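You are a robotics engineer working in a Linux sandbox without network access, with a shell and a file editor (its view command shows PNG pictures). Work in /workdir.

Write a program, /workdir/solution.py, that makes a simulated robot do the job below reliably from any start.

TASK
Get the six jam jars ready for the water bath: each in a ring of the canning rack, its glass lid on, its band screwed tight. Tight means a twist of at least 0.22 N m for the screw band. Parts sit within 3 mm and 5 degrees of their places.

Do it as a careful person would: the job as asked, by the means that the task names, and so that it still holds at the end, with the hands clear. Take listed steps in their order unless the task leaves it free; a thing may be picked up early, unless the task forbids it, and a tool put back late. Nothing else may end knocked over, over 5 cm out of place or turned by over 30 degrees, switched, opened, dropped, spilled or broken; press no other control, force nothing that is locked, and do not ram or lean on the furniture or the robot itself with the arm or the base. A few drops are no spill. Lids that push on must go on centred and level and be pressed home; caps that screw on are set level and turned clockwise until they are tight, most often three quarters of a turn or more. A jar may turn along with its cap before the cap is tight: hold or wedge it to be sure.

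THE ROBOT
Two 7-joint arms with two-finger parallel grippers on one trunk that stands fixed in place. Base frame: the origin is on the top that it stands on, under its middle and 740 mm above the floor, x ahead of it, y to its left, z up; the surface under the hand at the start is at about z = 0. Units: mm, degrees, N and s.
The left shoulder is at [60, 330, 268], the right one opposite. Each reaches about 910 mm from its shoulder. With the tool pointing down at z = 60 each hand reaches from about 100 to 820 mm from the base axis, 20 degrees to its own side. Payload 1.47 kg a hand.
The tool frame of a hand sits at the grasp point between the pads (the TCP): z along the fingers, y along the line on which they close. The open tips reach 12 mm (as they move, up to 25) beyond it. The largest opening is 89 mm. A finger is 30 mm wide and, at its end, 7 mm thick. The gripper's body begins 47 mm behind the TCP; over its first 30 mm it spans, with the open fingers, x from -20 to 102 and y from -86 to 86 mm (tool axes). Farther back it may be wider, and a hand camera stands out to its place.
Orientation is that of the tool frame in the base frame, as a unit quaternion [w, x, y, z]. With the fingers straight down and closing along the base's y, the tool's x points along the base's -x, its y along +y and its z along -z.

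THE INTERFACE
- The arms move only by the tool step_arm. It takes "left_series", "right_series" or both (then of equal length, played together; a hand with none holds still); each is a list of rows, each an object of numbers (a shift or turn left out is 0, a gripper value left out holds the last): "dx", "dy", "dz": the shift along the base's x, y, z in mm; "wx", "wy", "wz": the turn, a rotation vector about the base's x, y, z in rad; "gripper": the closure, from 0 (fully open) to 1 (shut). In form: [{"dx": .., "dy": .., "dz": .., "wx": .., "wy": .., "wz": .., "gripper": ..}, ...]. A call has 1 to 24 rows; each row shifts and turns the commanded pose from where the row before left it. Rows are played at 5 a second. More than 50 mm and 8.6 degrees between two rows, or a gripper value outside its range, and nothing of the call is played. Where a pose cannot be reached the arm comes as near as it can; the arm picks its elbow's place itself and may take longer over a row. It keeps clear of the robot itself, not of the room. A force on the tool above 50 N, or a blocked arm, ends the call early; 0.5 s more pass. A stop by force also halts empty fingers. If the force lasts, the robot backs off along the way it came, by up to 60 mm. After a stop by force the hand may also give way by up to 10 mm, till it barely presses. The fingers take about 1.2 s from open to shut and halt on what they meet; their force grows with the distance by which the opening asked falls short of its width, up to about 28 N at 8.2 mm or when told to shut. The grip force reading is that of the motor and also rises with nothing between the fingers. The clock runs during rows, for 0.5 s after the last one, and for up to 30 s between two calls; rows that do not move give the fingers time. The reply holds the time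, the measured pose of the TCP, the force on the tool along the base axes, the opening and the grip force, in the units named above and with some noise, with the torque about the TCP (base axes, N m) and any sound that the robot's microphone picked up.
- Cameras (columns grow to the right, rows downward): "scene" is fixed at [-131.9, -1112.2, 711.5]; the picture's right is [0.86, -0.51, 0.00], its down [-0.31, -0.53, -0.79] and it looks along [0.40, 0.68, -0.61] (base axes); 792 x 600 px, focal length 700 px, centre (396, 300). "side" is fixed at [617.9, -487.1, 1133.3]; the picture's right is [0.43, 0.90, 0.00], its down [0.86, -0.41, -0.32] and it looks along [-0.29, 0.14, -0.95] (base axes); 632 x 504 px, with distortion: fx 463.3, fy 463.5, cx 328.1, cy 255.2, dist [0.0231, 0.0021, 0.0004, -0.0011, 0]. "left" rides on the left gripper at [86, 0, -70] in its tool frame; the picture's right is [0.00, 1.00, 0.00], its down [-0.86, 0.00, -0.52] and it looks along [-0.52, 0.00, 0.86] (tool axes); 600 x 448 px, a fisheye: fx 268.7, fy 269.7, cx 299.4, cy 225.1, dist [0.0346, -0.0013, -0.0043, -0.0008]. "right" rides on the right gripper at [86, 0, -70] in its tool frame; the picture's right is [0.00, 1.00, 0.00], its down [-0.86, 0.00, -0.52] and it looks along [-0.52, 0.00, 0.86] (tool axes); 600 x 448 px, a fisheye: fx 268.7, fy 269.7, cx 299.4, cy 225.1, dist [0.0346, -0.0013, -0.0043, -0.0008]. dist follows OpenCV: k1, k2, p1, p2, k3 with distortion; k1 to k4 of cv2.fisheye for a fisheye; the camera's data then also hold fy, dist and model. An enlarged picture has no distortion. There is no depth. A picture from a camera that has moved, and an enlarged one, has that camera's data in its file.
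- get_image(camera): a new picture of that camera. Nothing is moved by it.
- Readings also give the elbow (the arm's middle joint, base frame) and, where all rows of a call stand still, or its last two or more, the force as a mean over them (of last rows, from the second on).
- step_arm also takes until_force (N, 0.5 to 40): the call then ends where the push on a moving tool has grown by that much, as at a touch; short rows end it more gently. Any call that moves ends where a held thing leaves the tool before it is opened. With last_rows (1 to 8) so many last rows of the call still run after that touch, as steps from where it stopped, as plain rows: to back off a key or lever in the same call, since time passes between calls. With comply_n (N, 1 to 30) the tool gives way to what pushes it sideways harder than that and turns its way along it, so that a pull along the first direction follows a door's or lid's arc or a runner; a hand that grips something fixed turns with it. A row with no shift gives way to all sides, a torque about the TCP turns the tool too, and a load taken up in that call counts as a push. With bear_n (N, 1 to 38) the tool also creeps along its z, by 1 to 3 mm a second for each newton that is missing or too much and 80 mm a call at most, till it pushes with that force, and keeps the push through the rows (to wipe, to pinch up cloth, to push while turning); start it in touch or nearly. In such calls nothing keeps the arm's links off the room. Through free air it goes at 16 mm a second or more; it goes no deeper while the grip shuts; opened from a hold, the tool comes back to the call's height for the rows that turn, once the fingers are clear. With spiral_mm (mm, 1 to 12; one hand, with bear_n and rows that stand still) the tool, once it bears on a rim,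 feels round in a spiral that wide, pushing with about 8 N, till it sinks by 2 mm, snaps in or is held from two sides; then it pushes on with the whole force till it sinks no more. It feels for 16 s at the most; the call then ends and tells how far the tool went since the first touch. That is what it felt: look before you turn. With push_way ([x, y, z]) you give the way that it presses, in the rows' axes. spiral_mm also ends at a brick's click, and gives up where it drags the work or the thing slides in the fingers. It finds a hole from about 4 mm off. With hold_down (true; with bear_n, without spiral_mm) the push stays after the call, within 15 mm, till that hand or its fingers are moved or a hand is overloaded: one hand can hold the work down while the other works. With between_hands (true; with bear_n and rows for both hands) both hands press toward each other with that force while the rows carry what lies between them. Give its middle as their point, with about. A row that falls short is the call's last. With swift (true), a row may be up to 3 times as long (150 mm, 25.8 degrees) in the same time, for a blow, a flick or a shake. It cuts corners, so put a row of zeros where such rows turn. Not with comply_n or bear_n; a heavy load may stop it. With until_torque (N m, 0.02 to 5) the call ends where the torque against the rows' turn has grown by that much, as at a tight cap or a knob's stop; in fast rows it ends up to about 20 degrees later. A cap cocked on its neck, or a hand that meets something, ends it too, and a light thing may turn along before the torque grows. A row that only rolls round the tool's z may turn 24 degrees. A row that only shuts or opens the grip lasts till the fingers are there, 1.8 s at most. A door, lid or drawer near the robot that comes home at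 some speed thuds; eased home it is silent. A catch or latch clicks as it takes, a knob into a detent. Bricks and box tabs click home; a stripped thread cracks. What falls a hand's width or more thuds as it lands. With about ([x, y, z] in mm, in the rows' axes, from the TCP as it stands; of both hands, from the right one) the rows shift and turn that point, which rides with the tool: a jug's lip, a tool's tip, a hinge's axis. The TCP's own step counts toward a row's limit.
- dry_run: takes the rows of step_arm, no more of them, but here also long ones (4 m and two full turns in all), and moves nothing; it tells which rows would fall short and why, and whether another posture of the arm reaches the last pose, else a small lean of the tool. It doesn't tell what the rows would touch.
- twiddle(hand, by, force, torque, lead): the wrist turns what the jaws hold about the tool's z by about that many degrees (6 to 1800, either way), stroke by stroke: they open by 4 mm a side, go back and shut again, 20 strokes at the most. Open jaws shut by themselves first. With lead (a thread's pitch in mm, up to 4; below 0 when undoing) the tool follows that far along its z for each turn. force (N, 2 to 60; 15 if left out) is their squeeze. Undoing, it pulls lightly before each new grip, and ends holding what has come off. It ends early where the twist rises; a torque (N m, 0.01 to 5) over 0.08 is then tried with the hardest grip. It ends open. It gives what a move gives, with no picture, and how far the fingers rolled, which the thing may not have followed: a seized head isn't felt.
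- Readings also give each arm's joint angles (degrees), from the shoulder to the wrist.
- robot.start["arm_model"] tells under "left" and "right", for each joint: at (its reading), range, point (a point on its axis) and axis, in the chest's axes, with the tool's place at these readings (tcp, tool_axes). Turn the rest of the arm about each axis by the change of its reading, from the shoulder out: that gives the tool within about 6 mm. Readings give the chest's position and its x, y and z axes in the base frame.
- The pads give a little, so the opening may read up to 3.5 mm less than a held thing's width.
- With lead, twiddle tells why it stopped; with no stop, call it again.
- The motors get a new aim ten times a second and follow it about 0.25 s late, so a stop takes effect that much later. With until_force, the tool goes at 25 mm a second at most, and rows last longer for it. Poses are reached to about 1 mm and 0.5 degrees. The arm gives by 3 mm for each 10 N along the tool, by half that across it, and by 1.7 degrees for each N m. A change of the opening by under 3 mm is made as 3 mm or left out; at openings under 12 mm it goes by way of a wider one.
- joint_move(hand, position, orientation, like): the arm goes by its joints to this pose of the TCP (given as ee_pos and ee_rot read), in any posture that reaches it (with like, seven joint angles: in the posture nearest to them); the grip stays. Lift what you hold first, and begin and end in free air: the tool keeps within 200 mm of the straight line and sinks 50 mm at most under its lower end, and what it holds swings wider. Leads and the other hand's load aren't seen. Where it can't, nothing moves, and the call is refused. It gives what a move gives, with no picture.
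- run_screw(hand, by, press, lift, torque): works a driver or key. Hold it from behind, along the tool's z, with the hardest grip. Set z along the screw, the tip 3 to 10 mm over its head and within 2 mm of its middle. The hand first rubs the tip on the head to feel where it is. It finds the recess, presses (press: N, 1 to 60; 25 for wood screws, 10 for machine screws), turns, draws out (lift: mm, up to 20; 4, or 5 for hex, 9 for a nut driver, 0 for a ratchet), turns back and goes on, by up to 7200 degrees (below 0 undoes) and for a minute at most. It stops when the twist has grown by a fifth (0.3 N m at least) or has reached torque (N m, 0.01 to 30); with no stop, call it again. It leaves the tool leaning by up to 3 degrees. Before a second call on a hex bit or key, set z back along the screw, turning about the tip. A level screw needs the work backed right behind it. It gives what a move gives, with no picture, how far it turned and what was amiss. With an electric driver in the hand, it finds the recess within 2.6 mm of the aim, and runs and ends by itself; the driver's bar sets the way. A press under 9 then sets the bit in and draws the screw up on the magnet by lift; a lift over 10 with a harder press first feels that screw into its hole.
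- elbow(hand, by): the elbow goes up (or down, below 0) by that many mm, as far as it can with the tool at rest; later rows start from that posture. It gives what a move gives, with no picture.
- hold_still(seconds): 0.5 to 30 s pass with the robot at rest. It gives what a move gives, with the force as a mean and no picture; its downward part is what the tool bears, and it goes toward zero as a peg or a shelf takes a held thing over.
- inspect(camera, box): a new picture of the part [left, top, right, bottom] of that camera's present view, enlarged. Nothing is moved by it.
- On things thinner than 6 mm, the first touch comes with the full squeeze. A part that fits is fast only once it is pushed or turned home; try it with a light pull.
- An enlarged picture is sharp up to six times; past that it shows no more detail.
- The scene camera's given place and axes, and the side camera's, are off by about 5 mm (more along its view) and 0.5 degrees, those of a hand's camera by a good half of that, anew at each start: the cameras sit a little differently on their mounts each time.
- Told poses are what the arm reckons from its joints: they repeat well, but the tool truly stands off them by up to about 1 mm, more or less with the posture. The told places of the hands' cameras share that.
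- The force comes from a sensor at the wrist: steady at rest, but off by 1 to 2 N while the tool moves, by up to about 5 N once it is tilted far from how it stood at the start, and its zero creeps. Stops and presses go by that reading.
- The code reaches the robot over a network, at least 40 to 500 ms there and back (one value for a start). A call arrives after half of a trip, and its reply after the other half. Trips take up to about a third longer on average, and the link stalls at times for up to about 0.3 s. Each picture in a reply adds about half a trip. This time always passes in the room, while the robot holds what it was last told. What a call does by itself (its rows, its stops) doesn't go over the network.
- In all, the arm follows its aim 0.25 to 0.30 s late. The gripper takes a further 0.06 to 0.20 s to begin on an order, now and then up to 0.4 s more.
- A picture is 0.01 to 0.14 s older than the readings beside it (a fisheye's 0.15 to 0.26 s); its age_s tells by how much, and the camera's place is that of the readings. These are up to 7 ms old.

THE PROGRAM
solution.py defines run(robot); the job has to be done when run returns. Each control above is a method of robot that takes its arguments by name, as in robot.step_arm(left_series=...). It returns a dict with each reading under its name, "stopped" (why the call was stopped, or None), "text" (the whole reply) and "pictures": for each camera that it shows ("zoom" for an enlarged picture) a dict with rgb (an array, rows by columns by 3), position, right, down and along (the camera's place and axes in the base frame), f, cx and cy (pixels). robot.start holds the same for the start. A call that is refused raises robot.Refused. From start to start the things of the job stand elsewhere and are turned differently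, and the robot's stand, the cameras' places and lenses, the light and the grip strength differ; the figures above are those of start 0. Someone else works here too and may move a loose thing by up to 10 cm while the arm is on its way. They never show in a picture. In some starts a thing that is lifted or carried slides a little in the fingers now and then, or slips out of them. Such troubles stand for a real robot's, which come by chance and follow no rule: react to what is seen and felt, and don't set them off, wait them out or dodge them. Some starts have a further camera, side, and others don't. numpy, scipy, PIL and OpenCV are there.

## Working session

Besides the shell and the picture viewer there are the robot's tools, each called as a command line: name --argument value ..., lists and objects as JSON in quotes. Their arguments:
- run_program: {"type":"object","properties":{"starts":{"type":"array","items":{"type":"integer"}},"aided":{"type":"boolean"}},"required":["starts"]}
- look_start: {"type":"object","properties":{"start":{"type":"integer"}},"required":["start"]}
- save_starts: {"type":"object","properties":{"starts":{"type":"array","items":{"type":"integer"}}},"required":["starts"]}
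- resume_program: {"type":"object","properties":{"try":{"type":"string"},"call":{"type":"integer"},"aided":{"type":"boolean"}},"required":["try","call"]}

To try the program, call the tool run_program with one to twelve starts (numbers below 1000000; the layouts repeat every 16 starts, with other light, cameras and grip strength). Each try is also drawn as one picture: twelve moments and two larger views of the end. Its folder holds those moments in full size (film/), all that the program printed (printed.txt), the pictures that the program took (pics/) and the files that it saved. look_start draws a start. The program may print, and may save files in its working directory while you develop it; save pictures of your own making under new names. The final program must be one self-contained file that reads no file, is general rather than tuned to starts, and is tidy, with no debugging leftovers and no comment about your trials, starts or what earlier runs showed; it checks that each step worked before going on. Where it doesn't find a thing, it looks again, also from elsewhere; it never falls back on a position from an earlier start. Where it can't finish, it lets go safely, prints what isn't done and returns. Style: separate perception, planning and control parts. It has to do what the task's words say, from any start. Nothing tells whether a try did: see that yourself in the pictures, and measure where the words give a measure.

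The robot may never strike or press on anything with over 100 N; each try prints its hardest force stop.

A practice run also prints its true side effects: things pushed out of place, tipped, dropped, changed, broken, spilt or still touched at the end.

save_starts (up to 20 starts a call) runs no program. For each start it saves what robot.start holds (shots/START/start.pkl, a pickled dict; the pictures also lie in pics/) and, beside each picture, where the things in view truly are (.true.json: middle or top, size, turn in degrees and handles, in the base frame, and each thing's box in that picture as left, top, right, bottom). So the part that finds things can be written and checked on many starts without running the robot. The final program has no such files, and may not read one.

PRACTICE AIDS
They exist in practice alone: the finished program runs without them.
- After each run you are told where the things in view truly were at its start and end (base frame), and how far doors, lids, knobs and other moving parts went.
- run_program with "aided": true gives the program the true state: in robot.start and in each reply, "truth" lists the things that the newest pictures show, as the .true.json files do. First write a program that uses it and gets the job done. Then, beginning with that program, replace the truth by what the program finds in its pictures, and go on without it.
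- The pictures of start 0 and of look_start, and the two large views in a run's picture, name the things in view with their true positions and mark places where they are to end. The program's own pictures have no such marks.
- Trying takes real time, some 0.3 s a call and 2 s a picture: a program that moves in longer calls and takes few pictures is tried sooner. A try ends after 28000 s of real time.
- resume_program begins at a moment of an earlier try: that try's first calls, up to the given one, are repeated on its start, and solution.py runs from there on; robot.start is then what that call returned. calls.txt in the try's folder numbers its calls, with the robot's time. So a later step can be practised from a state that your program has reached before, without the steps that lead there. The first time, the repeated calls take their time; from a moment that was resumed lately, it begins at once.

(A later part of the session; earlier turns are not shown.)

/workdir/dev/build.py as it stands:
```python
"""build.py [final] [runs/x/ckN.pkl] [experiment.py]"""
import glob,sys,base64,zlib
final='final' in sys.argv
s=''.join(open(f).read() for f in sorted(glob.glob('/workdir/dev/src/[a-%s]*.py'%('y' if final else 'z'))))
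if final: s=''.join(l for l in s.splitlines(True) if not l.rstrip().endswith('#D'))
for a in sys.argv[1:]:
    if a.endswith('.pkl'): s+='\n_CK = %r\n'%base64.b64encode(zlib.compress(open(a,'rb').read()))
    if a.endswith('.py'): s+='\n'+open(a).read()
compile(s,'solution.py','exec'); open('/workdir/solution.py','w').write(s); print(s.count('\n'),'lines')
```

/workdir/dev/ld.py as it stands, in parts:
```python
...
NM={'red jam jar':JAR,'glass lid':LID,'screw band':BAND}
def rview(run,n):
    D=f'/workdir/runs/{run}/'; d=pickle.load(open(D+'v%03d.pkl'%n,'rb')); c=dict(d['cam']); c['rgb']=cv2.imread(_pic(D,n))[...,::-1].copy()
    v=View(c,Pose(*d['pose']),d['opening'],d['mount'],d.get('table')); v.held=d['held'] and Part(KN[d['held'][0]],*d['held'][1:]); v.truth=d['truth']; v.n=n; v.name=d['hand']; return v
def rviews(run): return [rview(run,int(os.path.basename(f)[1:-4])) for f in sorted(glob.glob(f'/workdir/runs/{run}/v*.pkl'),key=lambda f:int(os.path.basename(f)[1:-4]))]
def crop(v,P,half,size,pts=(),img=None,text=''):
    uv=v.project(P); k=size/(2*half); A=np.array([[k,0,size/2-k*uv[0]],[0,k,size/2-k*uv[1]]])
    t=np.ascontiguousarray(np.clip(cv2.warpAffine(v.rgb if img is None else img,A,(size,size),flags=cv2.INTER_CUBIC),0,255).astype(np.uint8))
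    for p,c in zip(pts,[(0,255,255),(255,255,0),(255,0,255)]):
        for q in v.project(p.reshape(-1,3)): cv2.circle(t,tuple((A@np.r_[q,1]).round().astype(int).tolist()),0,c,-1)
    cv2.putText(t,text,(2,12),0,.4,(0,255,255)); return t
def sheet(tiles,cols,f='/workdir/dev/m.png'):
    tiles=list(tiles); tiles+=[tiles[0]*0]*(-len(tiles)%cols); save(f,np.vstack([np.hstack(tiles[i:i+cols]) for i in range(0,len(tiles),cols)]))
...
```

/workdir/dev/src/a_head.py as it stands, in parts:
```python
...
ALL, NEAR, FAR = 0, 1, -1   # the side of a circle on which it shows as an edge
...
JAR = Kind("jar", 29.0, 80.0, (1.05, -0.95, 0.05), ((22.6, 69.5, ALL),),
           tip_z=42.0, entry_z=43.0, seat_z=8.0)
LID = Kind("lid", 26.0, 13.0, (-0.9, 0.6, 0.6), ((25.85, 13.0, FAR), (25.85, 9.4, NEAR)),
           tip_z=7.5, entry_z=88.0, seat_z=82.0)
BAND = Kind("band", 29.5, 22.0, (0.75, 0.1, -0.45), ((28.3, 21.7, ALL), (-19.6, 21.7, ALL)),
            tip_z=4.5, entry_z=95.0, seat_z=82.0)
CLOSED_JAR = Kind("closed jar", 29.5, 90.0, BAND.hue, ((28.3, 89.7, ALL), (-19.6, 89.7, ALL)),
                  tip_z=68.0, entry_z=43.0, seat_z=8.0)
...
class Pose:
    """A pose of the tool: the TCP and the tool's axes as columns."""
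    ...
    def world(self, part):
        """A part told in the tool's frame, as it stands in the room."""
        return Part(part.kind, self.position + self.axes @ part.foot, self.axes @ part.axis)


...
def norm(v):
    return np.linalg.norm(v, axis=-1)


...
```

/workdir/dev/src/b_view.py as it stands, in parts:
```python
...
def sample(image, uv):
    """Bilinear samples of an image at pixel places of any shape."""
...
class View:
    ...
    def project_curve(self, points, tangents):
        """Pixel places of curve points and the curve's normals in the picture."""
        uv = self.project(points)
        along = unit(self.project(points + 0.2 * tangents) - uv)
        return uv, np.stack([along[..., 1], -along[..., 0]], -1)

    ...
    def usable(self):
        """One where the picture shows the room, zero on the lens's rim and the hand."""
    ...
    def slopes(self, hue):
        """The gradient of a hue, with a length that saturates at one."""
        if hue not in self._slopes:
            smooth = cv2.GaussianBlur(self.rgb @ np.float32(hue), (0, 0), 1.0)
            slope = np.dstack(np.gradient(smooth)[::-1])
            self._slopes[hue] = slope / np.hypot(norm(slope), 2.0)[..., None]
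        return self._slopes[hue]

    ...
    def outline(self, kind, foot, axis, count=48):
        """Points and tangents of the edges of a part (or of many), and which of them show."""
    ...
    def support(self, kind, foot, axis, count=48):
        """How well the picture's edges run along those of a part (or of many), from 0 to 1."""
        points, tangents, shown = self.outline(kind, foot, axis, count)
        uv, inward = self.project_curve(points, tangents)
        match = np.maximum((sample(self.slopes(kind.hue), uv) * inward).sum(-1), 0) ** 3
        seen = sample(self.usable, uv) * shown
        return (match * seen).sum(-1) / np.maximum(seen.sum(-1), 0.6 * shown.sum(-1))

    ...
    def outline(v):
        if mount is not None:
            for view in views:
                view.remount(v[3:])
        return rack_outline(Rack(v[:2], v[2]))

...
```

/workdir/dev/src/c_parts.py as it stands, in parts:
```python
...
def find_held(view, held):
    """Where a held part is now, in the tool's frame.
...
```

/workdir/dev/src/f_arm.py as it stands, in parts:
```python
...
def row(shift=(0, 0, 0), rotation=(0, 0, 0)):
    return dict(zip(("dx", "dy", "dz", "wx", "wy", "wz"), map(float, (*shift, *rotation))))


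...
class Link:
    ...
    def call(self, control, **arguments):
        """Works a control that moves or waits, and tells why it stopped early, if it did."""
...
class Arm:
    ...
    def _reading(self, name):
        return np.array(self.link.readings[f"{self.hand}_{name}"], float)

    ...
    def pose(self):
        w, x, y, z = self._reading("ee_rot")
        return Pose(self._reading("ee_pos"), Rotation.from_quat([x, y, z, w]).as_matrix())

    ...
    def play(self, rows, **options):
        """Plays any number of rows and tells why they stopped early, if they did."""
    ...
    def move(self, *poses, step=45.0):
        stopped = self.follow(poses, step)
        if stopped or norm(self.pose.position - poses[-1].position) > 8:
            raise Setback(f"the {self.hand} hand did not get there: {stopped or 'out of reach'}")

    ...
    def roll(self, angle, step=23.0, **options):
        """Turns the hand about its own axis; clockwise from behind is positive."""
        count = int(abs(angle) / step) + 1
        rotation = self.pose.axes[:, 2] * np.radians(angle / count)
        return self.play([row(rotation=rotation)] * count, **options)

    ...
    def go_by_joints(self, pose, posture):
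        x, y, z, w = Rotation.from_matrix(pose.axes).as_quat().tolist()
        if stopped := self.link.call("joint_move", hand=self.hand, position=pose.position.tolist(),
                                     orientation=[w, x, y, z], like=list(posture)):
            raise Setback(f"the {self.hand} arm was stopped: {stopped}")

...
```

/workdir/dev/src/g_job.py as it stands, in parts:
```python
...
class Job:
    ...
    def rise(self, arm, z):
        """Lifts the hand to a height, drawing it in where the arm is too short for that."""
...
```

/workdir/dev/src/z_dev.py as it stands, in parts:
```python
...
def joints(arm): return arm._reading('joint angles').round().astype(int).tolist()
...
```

View /workdir/dev/m.png

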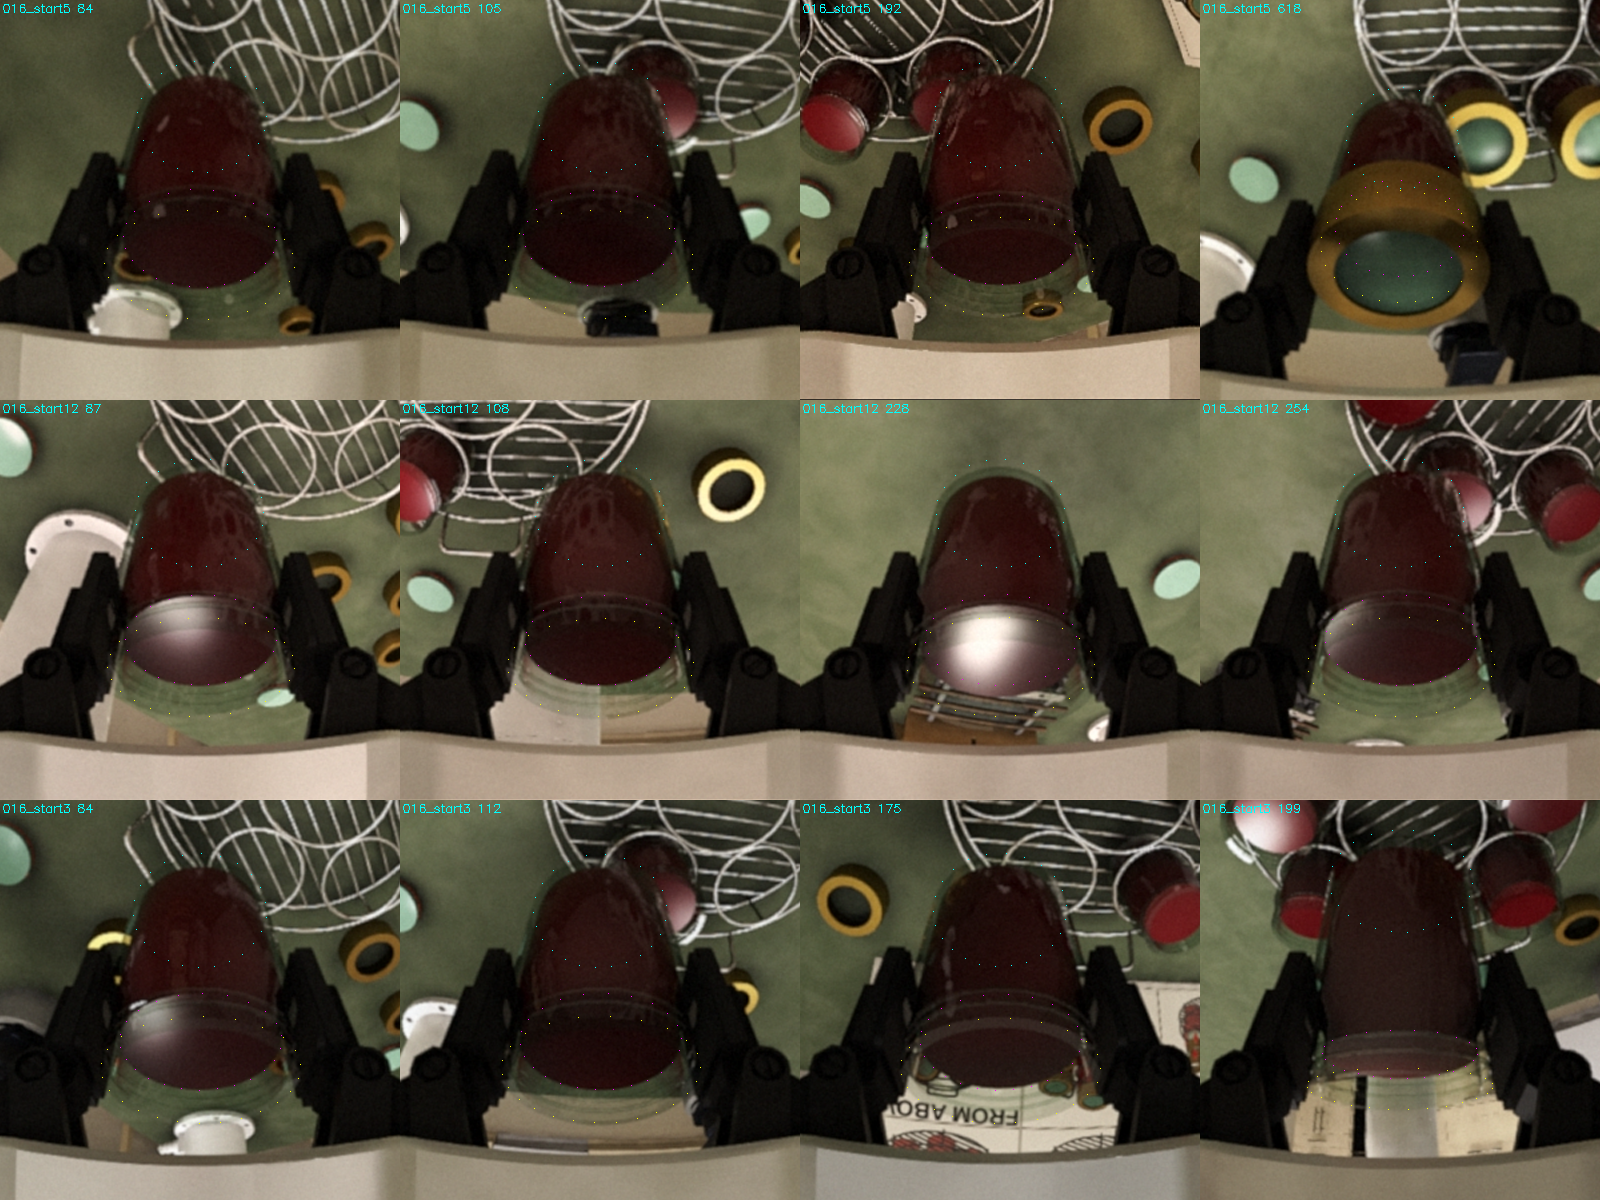

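```bash
cd /workdir/dev && cat > t6.py <<'E'
from ld import *
tiles=[]
for run in sys.argv[2:]:
    for v in rviews(run):
        def true(k,P): 
            ts=[t for t in v.truth if NM.get(t['name']) is k and norm(np.array(t['centre'])-P)<30]
            return (np.array(ts[0]['centre']),ts[0]['tilt']) if ts else (P*np.nan,-1)
        if v.held and v.held.kind.name in sys.argv[1].split(','):
            h=find_held(v,v.held); k=h.kind
            w=v.hand.world(h); mid=w.foot+(40 if k is CLOSED_JAR else k.height/2)*w.axis; c,tl=true(JAR if k is CLOSED_JAR else k,mid)
            print(run,v.n,k.name,'moved',h.foot-v.held.foot,'tilt %.1f'%w.tilt,tl,'err(tool)',(mid-c)@v.hand.axes,'%.2f'%h.score)
            P,_,s=v.outline(k,w.foot,w.axis)
            tiles.append(crop(v,mid,110 if k.height<50 else 150,320,[P[s]],text=f'{run} {v.n}'))
sheet(tiles[:25],5)
E
python3 t6.py lid,band 016_start5 016_start3
```

```text
016_start5 212 lid moved [ 0.22 -0.12 -1.05] tilt 0.3 0 err(tool) [ 0.15  0.22 -1.15] 0.69
016_start5 233 lid moved [ 1.73  0.04 -0.91] tilt 0.2 0 err(tool) [ 0.85  0.23 -0.31] 0.54
016_start5 281 lid moved [-0.02 -0.18 -0.18] tilt 0.2 0 err(tool) [ 0.34 -0.1  -0.77] 0.50
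016_start5 320 lid moved [ 1.31 -0.44  2.23] tilt 0.2 0 err(tool) [ 0.87 -0.05 -0.87] 0.66
016_start5 426 band moved [-0.2  -0.21  0.6 ] tilt 0.3 0 err(tool) [-0.15  0.4  -0.79] 0.88
016_start5 447 band moved [-0.46 -0.26  0.53] tilt 0.1 0 err(tool) [ 0.2  -0.1  -0.36] 0.69
016_start5 471 band moved [-0.05  0.09 -0.36] tilt 0.3 -1 err(tool) [nan nan nan] 0.73
016_start5 481 band moved [0.32 0.1  0.06] tilt 0.1 -1 err(tool) [nan nan nan] 0.77
016_start5 491 band moved [-2.04  0.    1.12] tilt 0.3 -1 err(tool) [nan nan nan] 0.79
016_start5 512 band moved [-0.2   0.12  0.59] tilt 0.1 -1 err(tool) [nan nan nan] 0.76
016_start3 219 lid moved [ 1.4   0.35 -1.28] tilt 0.3 0 err(tool) [ 1.03  0.56 -0.97] 0.67
016_start3 240 lid moved [-0.33  0.29  0.18] tilt 0.1 0 err(tool) [-1.03  0.09  0.88] 0.66
016_start3 261 lid moved [-1.01 -0.08  0.61] tilt 0.2 0 err(tool) [-1.1  -0.47  0.51] 0.70
016_start3 282 lid moved [-3.45  0.22  2.23] tilt 0.4 0 err(tool) [-3.56  0.12  2.63] 0.67
016_start3 292 lid moved [ 1.15 -0.03 -0.52] tilt 0.5 0 err(tool) [-2.27  0.32  1.31] 0.69
016_start3 302 lid moved [ 0.25  0.12 -0.3 ] tilt 0.5 1 err(tool) [-2.37  0.39  1.51] 0.71
016_start3 326 lid moved [ 0.23 -0.29 -0.78] tilt 0.1 0 err(tool) [ 1.13 -0.61 -0.37] 0.65
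```

View /workdir/dev/m.png

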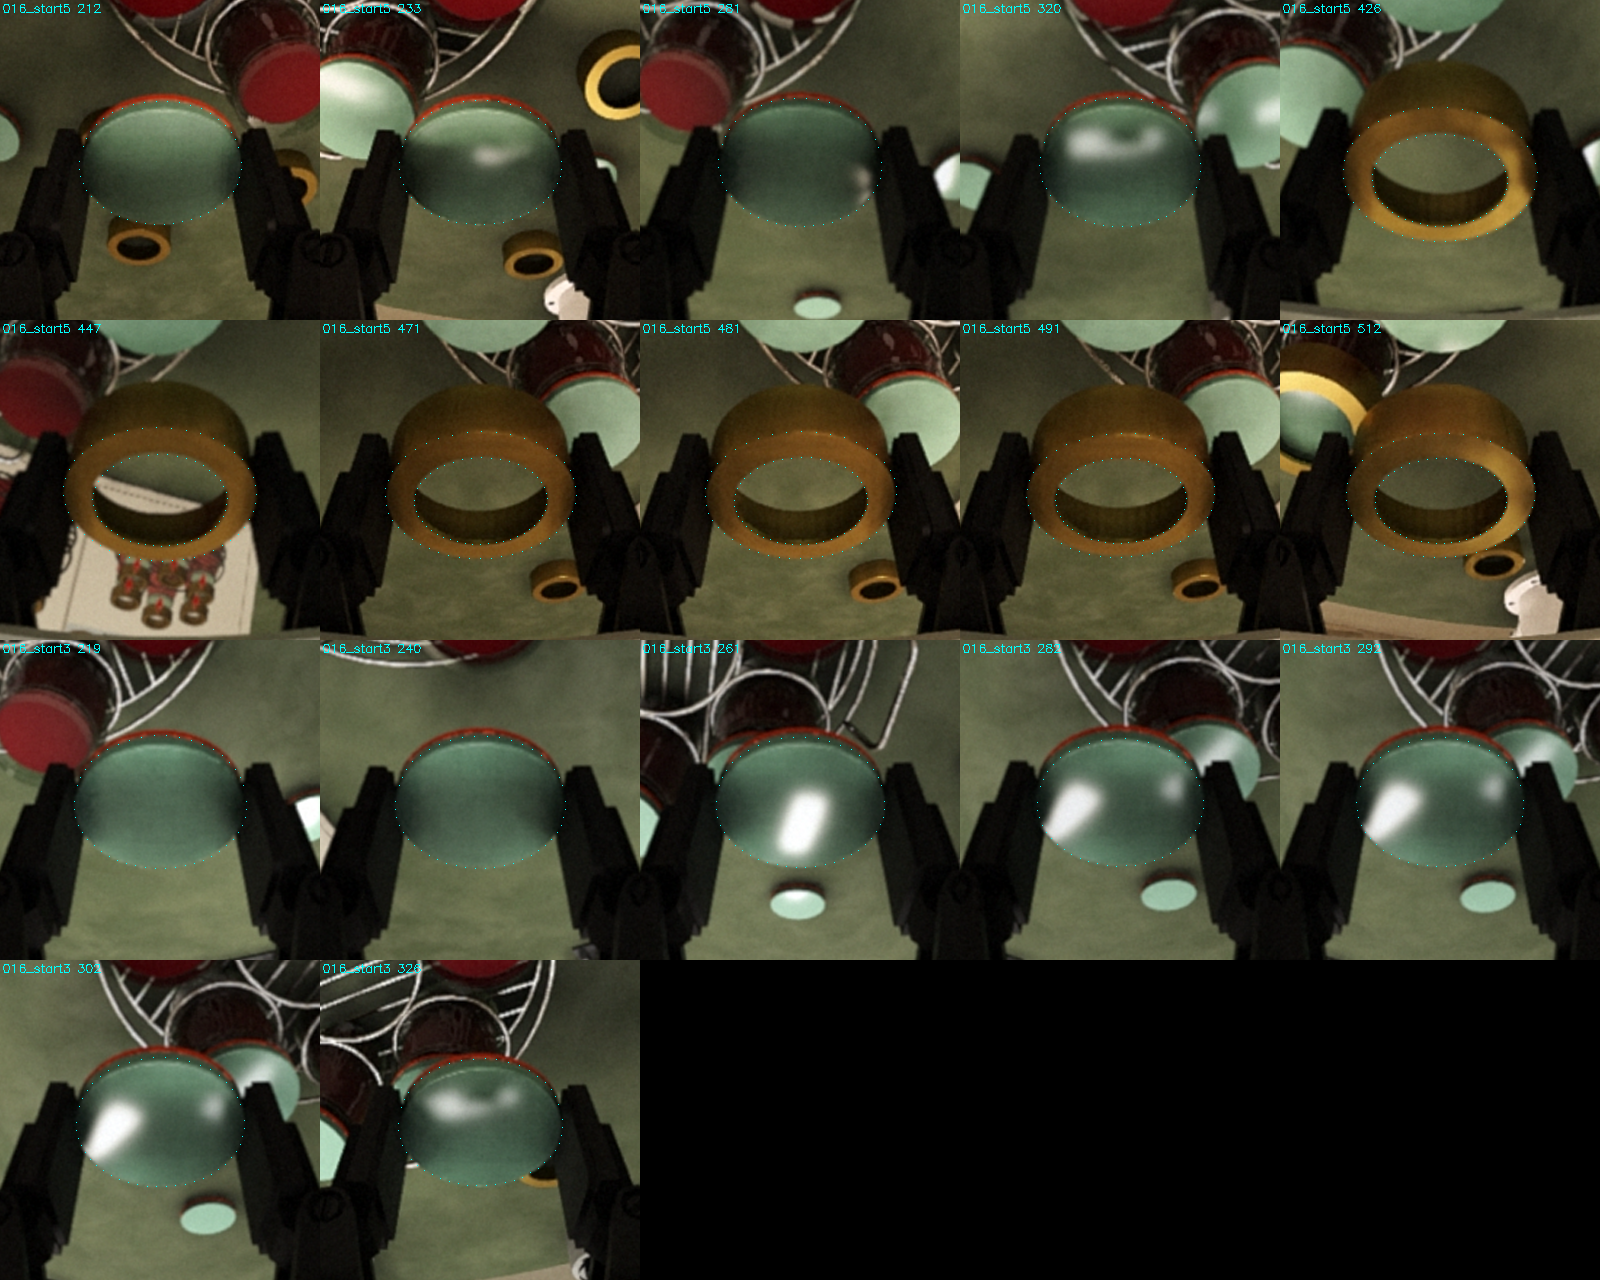

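```bash
cd /workdir && for s in 5 3; do grep -h "aim off\|touched\| ring [0-9]" runs/016_start$s/log.txt | sed 's/^\[[^]]*\] *//; s/ F .*//; s/\[.*\] \(left\|right\) ring.*/\1/' | tr '\n' ' ' | sed 's/\(jar\|lid\|band\|screw\)/\n\1/g'; echo; done
```

```text
jar left aim off [-0.4  0. ] touched gap 0.0 off [ 0.8 -0.1] 
jar left aim off [ 0.8 -0.4] touched gap -0.0 off [ 0.9 -0.3] 
jar left aim off [ 0.4  0.1] touched gap 0.1 off [ 0.7 -0.1] 
jar left aim off [-0.3 -0. ] touched gap -0.3 off [ 0.5 -0.1] 
jar left aim off [ 1.2 -0.7] touched gap -0.0 off [ 1.2 -0.5] 
jar right aim off [ 0.   0.1] touched gap 0.1 off [ 0.3  0.5] 
lid right aim off [-0.2 -0.9] touched gap 1.3 off [ 0.3 -0.2] 
lid right aim off [-0.5  0.5] touched gap 0.9 off [ 0.6  0.2] 
lid right 
lid left aim off [ 0.5 -0.1] touched gap 1.2 off [ 0.9 -0.1] 
lid left 
lid left aim off [ 0.6  0.5] touched gap 1.1 off [ 0.7 -0.3] 
lid right 
lid right 
lid right 
lid right 
band left aim off [-0.5  0.4] touched gap 0.2 off [ 0.1 -0.1] 
band left aim off [ 0.5  1. ] touched gap 0.6 off [-0.  -0.2] 
band right aim off [-0.4 -0.4] touched gap 13.6 off [ 0.9 -0.1] aim off [ 0.3 -0.4] touched gap 12.9 off [ 0.7 -0. ] aim off [ 0.2 -0.2] touched gap -0.7 off [ 0.1 -0.1] 
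band right aim off [-0.2  0.3] touched gap -0.4 off [-0.4 -0.1] 
screw ring 1 [ 365.    89.8   82. ] left aim off [-0.3 -0.1] touched gap 0.3 off [-0.   0.2] 
screw ring 2 [ 300.8   42.4   82. ] left 

jar left aim off [-0.1  0.1] touched gap 0.1 off [-0.1 -0.1] 
jar left aim off [-0.4 -0.2] touched gap -0.0 off [-0.1 -0. ] 
jar left aim off [-0.3 -0.5] touched gap -0.1 off [ 0.5 -0.1] 
jar left aim off [-0.2 -0.3] touched gap 0.2 off [-0.1 -0.3] 
jar left aim off [ 0.9  0.8] touched gap 0.4 off [ 1.5 -0.4] 
jar left aim off [-0.1  0.5] touched gap 0.2 off [-0.1  0.1] 
lid left aim off [ 0.4 -0.4] touched gap 1.2 off [ 0.1 -0.5] 
lid left aim off [-0.2  0.2] touched gap -0.4 off [ 0.3  0.1] 
lid left aim off [-0.1 -0.3] touched gap -0.6 off [ 0.3  0.3] 
lid left aim off [-0.7 -0.4] touched gap 3.4 off [-0.1 -0.1] aim off [ 0.2 -0.1] touched gap 4.1 off [ 0.7 -0.8] aim off [ 0.1  0. ] touched gap -1.4 off [-0.2  0.2] 
lid right aim off [-0.3 -0.4] touched gap 1.3 off [-0.6  0.2] 
lid right 
```

```bash
cd /workdir/dev && cat > t9.py <<'E'
from ld import *
V=[v for run in ('016_start5','016_start12','016_start3') for v in rviews(run) if v.held]
for kind,rs,hs,sg in ((JAR,np.arange(23,28.1,.5),np.arange(1,8.1,.5),1),(BAND,np.arange(28,30.6,.25),np.arange(-1,2.1,.25),1),(LID,np.arange(25,26.6,.25),np.arange(4,8.1,.25),-1)):
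    S=np.zeros((len(rs),len(hs))); vs=[v for v in V if v.held.kind is kind]
    for v in vs:
        h=v.held if kind is JAR else find_held(v,v.held); w=v.hand.world(h); v.usable[:]=1
        for i,r in enumerate(rs):
            for j,z in enumerate(hs): S[i,j]+=v.support(replace(kind,edges=((sg*r,z,NEAR),)),w.foot,w.axis)/len(vs)
    print(kind.name,hs); 
    for r,s in zip(rs,S): print(r,(100*s).round().astype(int))
E
python3 t9.py
```

```text
jar [1.  1.5 2.  2.5 3.  3.5 4.  4.5 5.  5.5 6.  6.5 7.  7.5 8. ]
23.0 [29 28 26 23 21 18 16 14 13 11 11 10  9  9  8]
23.5 [31 31 30 29 27 25 22 19 17 16 14 13 12 11 11]
24.0 [29 31 32 32 31 30 28 26 23 21 18 17 15 14 13]
24.5 [24 27 29 31 32 32 31 30 28 26 24 21 19 18 16]
25.0 [18 21 23 26 28 30 31 31 31 30 28 26 24 22 20]
25.5 [12 14 16 18 21 24 26 28 29 30 29 28 27 25 23]
26.0 [ 7  8  9 11 13 15 18 21 24 26 27 28 27 27 25]
26.5 [ 4  4  5  6  7  8 10 13 16 19 21 23 25 25 25]
27.0 [ 3  3  3  3  4  5  6  7  8 11 14 16 19 21 22]
27.5 [ 3  3  3  3  3  3  3  4  5  6  7 10 12 14 16]
28.0 [ 3  3  3  3  3  3  3  3  3  4  4  5  7  9 11]
band [-1.   -0.75 -0.5  -0.25  0.    0.25  0.5   0.75  1.    1.25  1.5   1.75  2.  ]
28.0 [18 16 14 11  9  6  5  3  3  3  2  2  2]
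28.25 [20 19 17 15 13 10  7  5  4  3  2  2  2]
28.5 [21 21 20 18 17 15 12  9  7  5  3  2  2]
28.75 [21 21 21 20 19 18 16 14 11  8  6  4  3]
29.0 [21 21 21 21 21 20 19 18 16 13 10  8  5]
29.25 [19 20 21 21 21 21 21 20 19 17 15 12  9]
29.5 [16 18 19 20 21 21 21 21 20 19 18 16 14]
29.75 [13 15 16 18 19 20 20 21 21 21 20 19 18]
30.0 [ 9 11 13 14 16 18 19 20 20 21 21 21 20]
30.25 [ 6  7  9 11 13 14 16 18 19 19 20 20 21]
30.5 [ 5  5  6  8  9 11 13 15 17 18 18 19 20]
lid [4.   4.25 4.5  4.75 5.   5.25 5.5  5.75 6.   6.25 6.5  6.75 7.   7.25 7.5  7.75 8.  ]
25.0 [41 38 34 31 28 23 18 10  5  2  1  0  0  0  0  0  0]
25.25 [47 44 41 38 35 32 28 23 17  9  5  2  1  1  0  0  0]
25.5 [52 51 49 46 43 40 36 33 29 24 15  8  4  1  1  1  1]
25.75 [57 56 55 53 50 47 45 41 38 35 30 22 14  9  3  2  2]
26.0 [59 59 58 58 57 55 52 49 47 43 40 37 30 22 15  8  4]
26.25 [58 60 60 60 60 59 58 56 52 51 48 45 42 38 32 23 16]
26.5 [54 56 59 61 61 60 60 59 59 56 55 53 49 47 44 40 33]
```

```bash
cd /workdir/dev && cat > t9.py <<'E'
from ld import *
tiles=[]
for run,n in (('016_start5',84),('016_start12',228),('016_start3',112),('016_start3',175)):
    v=rview(run,n); w=v.hand.world(v.held)
    k=replace(JAR,edges=((22.6,69.5,FAR),(24.5,3.25,NEAR)))
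    P,T,s=v.outline(k,w.foot,w.axis); uv,inw=v.project_curve(P,T)
    print(((sample(v.slopes(k.hue),uv)*inw).sum(-1)[s]*10).round().astype(int))
    u=uv[s][-8]; print(v.rgb[int(u[1])-6:int(u[1])+8:2,int(u[0])].astype(int).tolist())
    H=v.rgb@np.float32(k.hue)
    tiles.append(crop(v,w.foot+50*w.axis,150,400,[P[s]],img=np.dstack([H*3+60]*3),text=f'{run} {v.n}'))
for run,n in (('016_start12',211),('016_start12',242)):
    v=rview(run,n); tiles.append(cv2.resize(v.rgb[:,76:524],(400,400)).astype(np.uint8))
sheet(tiles,3)
E
python3 t9.py
```

```text
[ 6  6  6 -7  5  7  7 -1  8  9  9  8  9  9  9  9  9  9  9  9  9  9  8  7  7  7  6  6  7  9  9  9  4  8  9  7  6  8  8  8  9  6  9  0  7  6  9]
[[39, 40, 27], [39, 40, 27], [40, 40, 27], [34, 26, 16], [31, 16, 8], [32, 15, 9], [33, 13, 9]]
[ 3  0 -2  2  0  3  2  1  1  1 -1  3 -1  1  5  8  5  6  5  4  3  4  3  3  3  1 -2  1  7  5  5  5  7  7  6  6  5  3  5  6  7  6  7  7  7  7  8  8]
[[91, 90, 68], [77, 78, 56], [66, 71, 46], [74, 77, 54], [68, 67, 49], [42, 28, 17], [38, 19, 10]]
[ 6  6  3  7  8  9  9  9  9  9  9  9  9  9  9  9  9  9  9  9  7  7  5  1  6  5  3  3 -6 -3 -2 -2  0  7  6  3  7 -3  7  6  9  6  8  8  8  8  8  7]
[[32, 33, 24], [37, 39, 29], [37, 38, 26], [29, 22, 14], [32, 15, 10], [32, 15, 10], [31, 15, 10]]
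[-2 -3 -4  2  0  2  0  7  7 -4 -2 -7  8 -5 -7 -8 -8 -8 -8 -6 -8 -6  7  0 -6 -6 -8 -8  3  4  4  7  8  8  8  8  7  2  7 -2  4 -4  7  3  0  5  8  8]
[[41, 43, 31], [45, 48, 36], [65, 64, 52], [53, 47, 37], [37, 26, 20], [27, 16, 11], [24, 10, 7]]
```

View /workdir/dev/m.png

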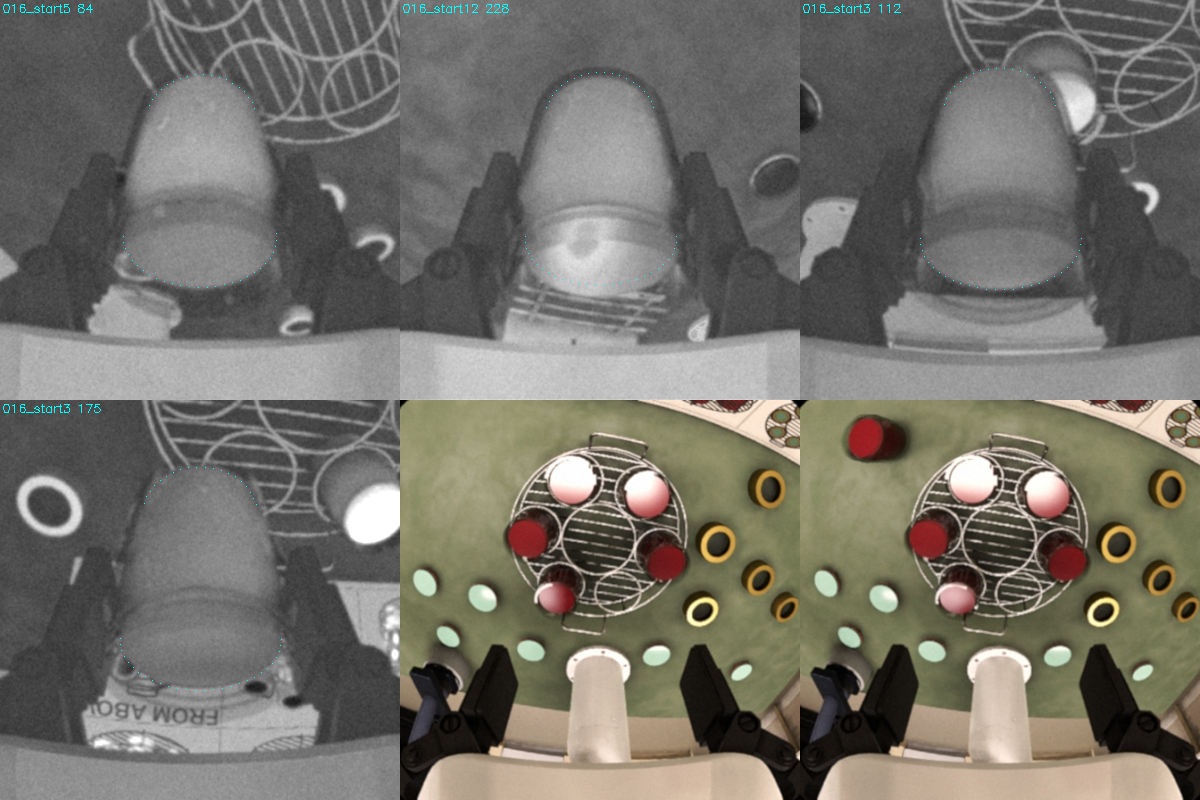

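```bash
cd /workdir && cat > dev/x1.py <<'E'
def experiment(job):
    L, R = job.arms
    def show(tag): print(tag, '%.1f' % _R.clock, R.pose.position, joints(R), R._reading('elbow'), repr(R.link.readings['text'][:260]))
    show('start')
    try: job.rise(R, 260)
    except Setback as s: print(s)
    show('rise')
    R.play([row()]); show('zero row')
    R.play([row((0, -40, 0))] * 3); show('-120 y')
    R.link.call('elbow', hand='right', by=300); show('elbow')
    R.link.call('elbow', hand='right', by=300); show('elbow')
    R.move(Pose(np.array([300., -300, 200]), R.pose.axes)); R.roll(150); show('near')
    R.link.call('elbow', hand='right', by=300); show('elbow')
E
python3 dev/build.py dev/x1.py
```

```text
1383 lines
```

resume_program --try "runs/016_start3" --call 340 --aided true

```text
start 3: the program ran to its end; ended at 608 s after 6 calls; force stops 0; side effects: none; picture: runs/017_start3/film.png
truly, at the start (base frame, mm): canning rack middle [362.0, 103.0, 35.0], turned -91.0 degrees; red jam jar middle [350.0, 292.0, 40.0], turned 160.0 degrees; glass lid middle [238.0, 356.0, 7.0], turned 162.0 degrees; red jam jar middle [161.0, 450.0, 40.0], turned -132.0 degrees; glass lid middle [533.0, 436.0, 7.0], turned 43.0 degrees; red jam jar middle [296.0, 449.0, 40.0], turned -6.0 degrees; glass lid middle [123.0, 163.0, 7.0], turned -103.0 degrees; red jam jar middle [480.0, 274.0, 40.0], turned -94.0 degrees; glass lid middle [215.0, -78.0, 7.0], turned 169.0 degrees; red jam jar middle [430.0, 402.0, 40.0], turned 180.0 degrees; glass lid middle [146.0, -164.0, 7.0], turned 98.0 degrees; red jam jar middle [378.0, 493.0, 40.0], turned 166.0 degrees; glass lid middle [348.0, -284.0, 7.0], turned 7.0 degrees; screw band middle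 [156.0, 37.0, 11.0], turned 87.0 degrees; screw band middle [479.0, -89.0, 11.0], turned -111.0 degrees; screw band middle [355.0, -76.0, 11.0], turned -98.0 degrees
truly, at the end (base frame, mm): canning rack middle [362.0, 103.0, 35.0], turned -91.0 degrees; red jam jar middle [294.0, 143.0, 48.0], turned 98.0 degrees; glass lid middle [238.0, 356.0, 7.0], turned 162.0 degrees; red jam jar middle [430.0, 62.0, 48.0], turned 153.0 degrees; glass lid middle [294.0, 144.0, 89.0], turned -78.0 degrees; red jam jar middle [293.0, 64.0, 48.0], turned -121.0 degrees; glass lid middle [361.0, 23.0, 89.0], turned -97.0 degrees; red jam jar middle [361.0, 23.0, 48.0], turned 158.0 degrees; glass lid middle [364.0, 182.0, 89.0], turned -167.0 degrees; red jam jar middle [363.0, 183.0, 48.0], turned 85.0 degrees; glass lid middle [293.0, 63.0, 89.0], turned -171.0 degrees; red jam jar middle [433.0, 140.0, 48.0], turned 92.0 degrees; glass lid middle [433.0, 140.0, 89.0], turned 45.0 degrees; screw band middle [156.0, 37.0, 11.0], turned 87.0 degrees; screw band middle [479.0, -89.0, 11.0], turned -111.0 degrees; screw band middle [355.0, -76.0, 11.0], turned -98.0 degrees
start 0.0 [ 239.   354.    69.8] [52, 61, 38, 61, -27, 62, 129] [204.  -91.2 372.9] 'taken'
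the right hand did not get there: out of reach
rise 600.6 [ 231.5  324.8  191.7] [47, 48, 44, 66, -24, 71, 130] [ 199.  -126.9  436. ] 'clock: 600.6\nleft_ee_pos: [129.1, 724.5, 349.9]\nleft_ee_rot: [0.002, 0.766, 0.643, -0.001]\nleft_ft_force: [0.1, -0.1, -0.5]\nleft_moment: [0.02, 0.01, 0.02]\nleft_width: 60.2\nleft_finger_force: 0.1\nleft_joint angles: [-78.0, -14.9, -1.8, 112.3, -0.4, 82.7, 0.4]\n'
zero row 601.7 [ 231.2  325.1  191.5] [47, 48, 44, 66, -24, 71, 130] [ 199.  -126.9  436. ] 'clock: 601.7\nleft_ee_pos: [129.1, 724.5, 349.9]\nleft_ee_rot: [0.002, 0.766, 0.643, -0.001]\nleft_ft_force: [0.1, -0.2, -0.5]\nleft_mean force: [0.15, -0.14, -0.48]\nleft_moment: [0.04, 0.01, 0.02]\nleft_width: 60.2\nleft_finger_force: 0.1\nleft_joint angles: [-78.0,'
-120 y 602.9 [ 231.3  316.   191.6] [45, 46, 44, 70, -23, 69, 130] [ 200.9 -136.   444.9] 'clock: 602.9\nleft_ee_pos: [129.3, 724.3, 349.9]\nleft_ee_rot: [0.002, 0.766, 0.643, -0.001]\nleft_ft_force: [0.1, -0.1, -0.4]\nleft_moment: [0.03, 0.01, 0.02]\nleft_width: 60.2\nleft_finger_force: 0.0\nleft_joint angles: [-78.0, -14.9, -1.7, 112.4, -0.4, 82.7, 0.4]\n'
elbow 604.5 [ 231.7  315.7  191.2] [55, 41, 26, 70, -9, 67, 123] [ 169.9 -130.1  459.1] 'clock: 604.5\nleft_ee_pos: [129.3, 724.3, 349.9]\nleft_ee_rot: [0.002, 0.766, 0.643, -0.001]\nleft_ft_force: [0.2, -0.1, -0.5]\nleft_moment: [0.03, 0.01, 0.02]\nleft_width: 60.2\nleft_finger_force: 0.1\nleft_joint angles: [-78.0, -14.9, -1.7, 112.4, -0.4, 82.7, 0.4]\n'
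elbow 606.2 [ 231.8  316.   191.8] [68, 38, 7, 70, 5, 67, 116] [ 138.8 -120.9  464.9] 'clock: 606.2\nleft_ee_pos: [129.3, 724.3, 349.9]\nleft_ee_rot: [0.002, 0.766, 0.643, -0.001]\nleft_ft_force: [0.1, -0.1, -0.5]\nleft_moment: [0.01, 0.02, 0.02]\nleft_width: 60.2\nleft_finger_force: 0.0\nleft_joint angles: [-78.0, -14.9, -1.7, 112.4, -0.4, 82.7, 0.4]\n'
Traceback (most recent call last):
  File "solution.py", line 1382, in experiment
    R.move(Pose(np.array([300., -300, 200]), R.pose.axes)); R.roll(150); show('near')
    ~~~~~~^^^^^^^^^^^^^^^^^^^^^^^^^^^^^^^^^^^^^^^^^^^^^^^^
  File "solution.py", line 839, in move
    raise Setback(f"the {self.hand} hand did not get there: {stopped or 'out of reach'}")
<run_path>.Setback: the right hand did not get there: out of reach
[6 607s] end [0, 0, 0, 0, 0, 0] real 6
```

```bash
cd /workdir && cat > dev/x1.py <<'E'
def experiment(job):
    L, R = job.arms
    def show(tag): print(tag, '%.1f' % _R.clock, R.pose.position, joints(R), [l for l in R.link.readings['text'].split('\n') if not l.startswith(('left_', 'right_', 'chest', 'clock', 'truth'))])
    try: job.rise(R, 260)
    except Setback as s: print(s)
    show('rise'); print([k for k in R.link.readings if not k.startswith(('left_', 'right_'))])
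    R.play([row((0, -40, 0))] * 3); show('-120 y')
    R.play([row((20, 0, 0))] * 3); show('+60 x')
    R.play([row((0, -40, 0))] * 15); show('-600 y')
    R.roll(150); show('near')
    R.link.call('elbow', hand='right', by=300); show('elbow')
    R.roll(-150); show('near')
    R.go_by_joints(R.pose, [0, -40, 0, 150, 0, 70, joints(R)[6]]); show('joints')
E
python3 dev/build.py dev/x1.py
```

```text
1383 lines
```

resume_program --try "runs/016_start3" --call 340 --aided true

```text
start 3: the program ran to its end; ended at 615 s after 8 calls; force stops 0; side effects: none; picture: runs/018_start3/film.png
truly, at the start (base frame, mm): canning rack middle [362.0, 103.0, 35.0], turned -91.0 degrees; red jam jar middle [350.0, 292.0, 40.0], turned 160.0 degrees; glass lid middle [238.0, 356.0, 7.0], turned 162.0 degrees; red jam jar middle [161.0, 450.0, 40.0], turned -132.0 degrees; glass lid middle [533.0, 436.0, 7.0], turned 43.0 degrees; red jam jar middle [296.0, 449.0, 40.0], turned -6.0 degrees; glass lid middle [123.0, 163.0, 7.0], turned -103.0 degrees; red jam jar middle [480.0, 274.0, 40.0], turned -94.0 degrees; glass lid middle [215.0, -78.0, 7.0], turned 169.0 degrees; red jam jar middle [430.0, 402.0, 40.0], turned 180.0 degrees; glass lid middle [146.0, -164.0, 7.0], turned 98.0 degrees; red jam jar middle [378.0, 493.0, 40.0], turned 166.0 degrees; glass lid middle [348.0, -284.0, 7.0], turned 7.0 degrees; screw band middle [156.0, 37.0, 11.0], turned 87.0 degrees; screw band middle [479.0, -89.0, 11.0], turned -111.0 degrees; screw band middle [355.0, -76.0, 11.0], turned -98.0 degrees
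truly, at the end (base frame, mm): canning rack middle [362.0, 103.0, 35.0], turned -91.0 degrees; red jam jar middle [294.0, 143.0, 48.0], turned 98.0 degrees; glass lid middle [238.0, 356.0, 7.0], turned 162.0 degrees; red jam jar middle [430.0, 62.0, 48.0], turned 153.0 degrees; glass lid middle [294.0, 144.0, 89.0], turned -78.0 degrees; red jam jar middle [293.0, 64.0, 48.0], turned -121.0 degrees; glass lid middle [361.0, 23.0, 89.0], turned -97.0 degrees; red jam jar middle [361.0, 23.0, 48.0], turned 158.0 degrees; glass lid middle [364.0, 182.0, 89.0], turned -167.0 degrees; red jam jar middle [363.0, 183.0, 48.0], turned 85.0 degrees; glass lid middle [293.0, 63.0, 89.0], turned -171.0 degrees; red jam jar middle [433.0, 140.0, 48.0], turned 92.0 degrees; glass lid middle [433.0, 140.0, 89.0], turned 45.0 degrees; screw band middle [156.0, 37.0, 11.0], turned 87.0 degrees; screw band middle [479.0, -89.0, 11.0], turned -111.0 degrees; screw band middle [355.0, -76.0, 11.0], turned -98.0 degrees
the right hand did not get there: out of reach
rise 600.6 [ 231.4  323.9  192. ] [47, 48, 44, 66, -24, 70, 130] ['right hand out of reach, approached as far as the arm can: row 5 (row 5: the arm would meet the other arm; short by 39.0 mm and 0.0 degrees)', "right joints allow a turn about the tool's z of: [0.0, 0.0]"]
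['stopped', 'text', 'clock', 'right hand out of reach, approached as far as the arm can', "right joints allow a turn about the tool's z of", 'chest position', 'chest axes', 'truth', 'pictures']
-120 y 601.7 [ 230.6  315.9  191.5] [45, 46, 44, 70, -23, 69, 130] ['right hand out of reach, approached as far as the arm can: row 1 (row 1: the arm would meet the other arm; short by 32.0 mm and 0.0 degrees)', "right joints allow a turn about the tool's z of: [0.0, 0.0]"]
+60 x 603.2 [ 290.7  315.5  191.1] [45, 50, 42, 60, -23, 74, 123] ["right joints allow a turn about the tool's z of: [60.0, -200.0]"]
-600 y 607.4 [ 290.5 -284.2  191.4] [-12, -43, 14, 157, 17, 74, 36] ["right joints allow a turn about the tool's z of: [200.0, -300.0]"]
near 609.6 [ 290.9 -284.1  191.4] [-48, -57, 42, 154, 38, 88, 164] ["right joints allow a turn about the tool's z of: [50.0, -360.0]"]
elbow 611.1 [ 290.8 -284.2  191.5] [-33, -49, 31, 156, 29, 80, 174] ['right hand out of reach, approached as far as the arm can: row 1']
near 613.4 [ 291.5 -284.4  191.7] [-1, -41, 4, 157, 11, 72, 42] ["right joints allow a turn about the tool's z of: [200.0, -300.0]"]
joints 614.6 [ 291.4 -284.3  191.6] [7, -41, -3, 157, 6, 71, 47] []
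[8 615s] end [0, 0, 0, 0, 0, 0] real 11
```

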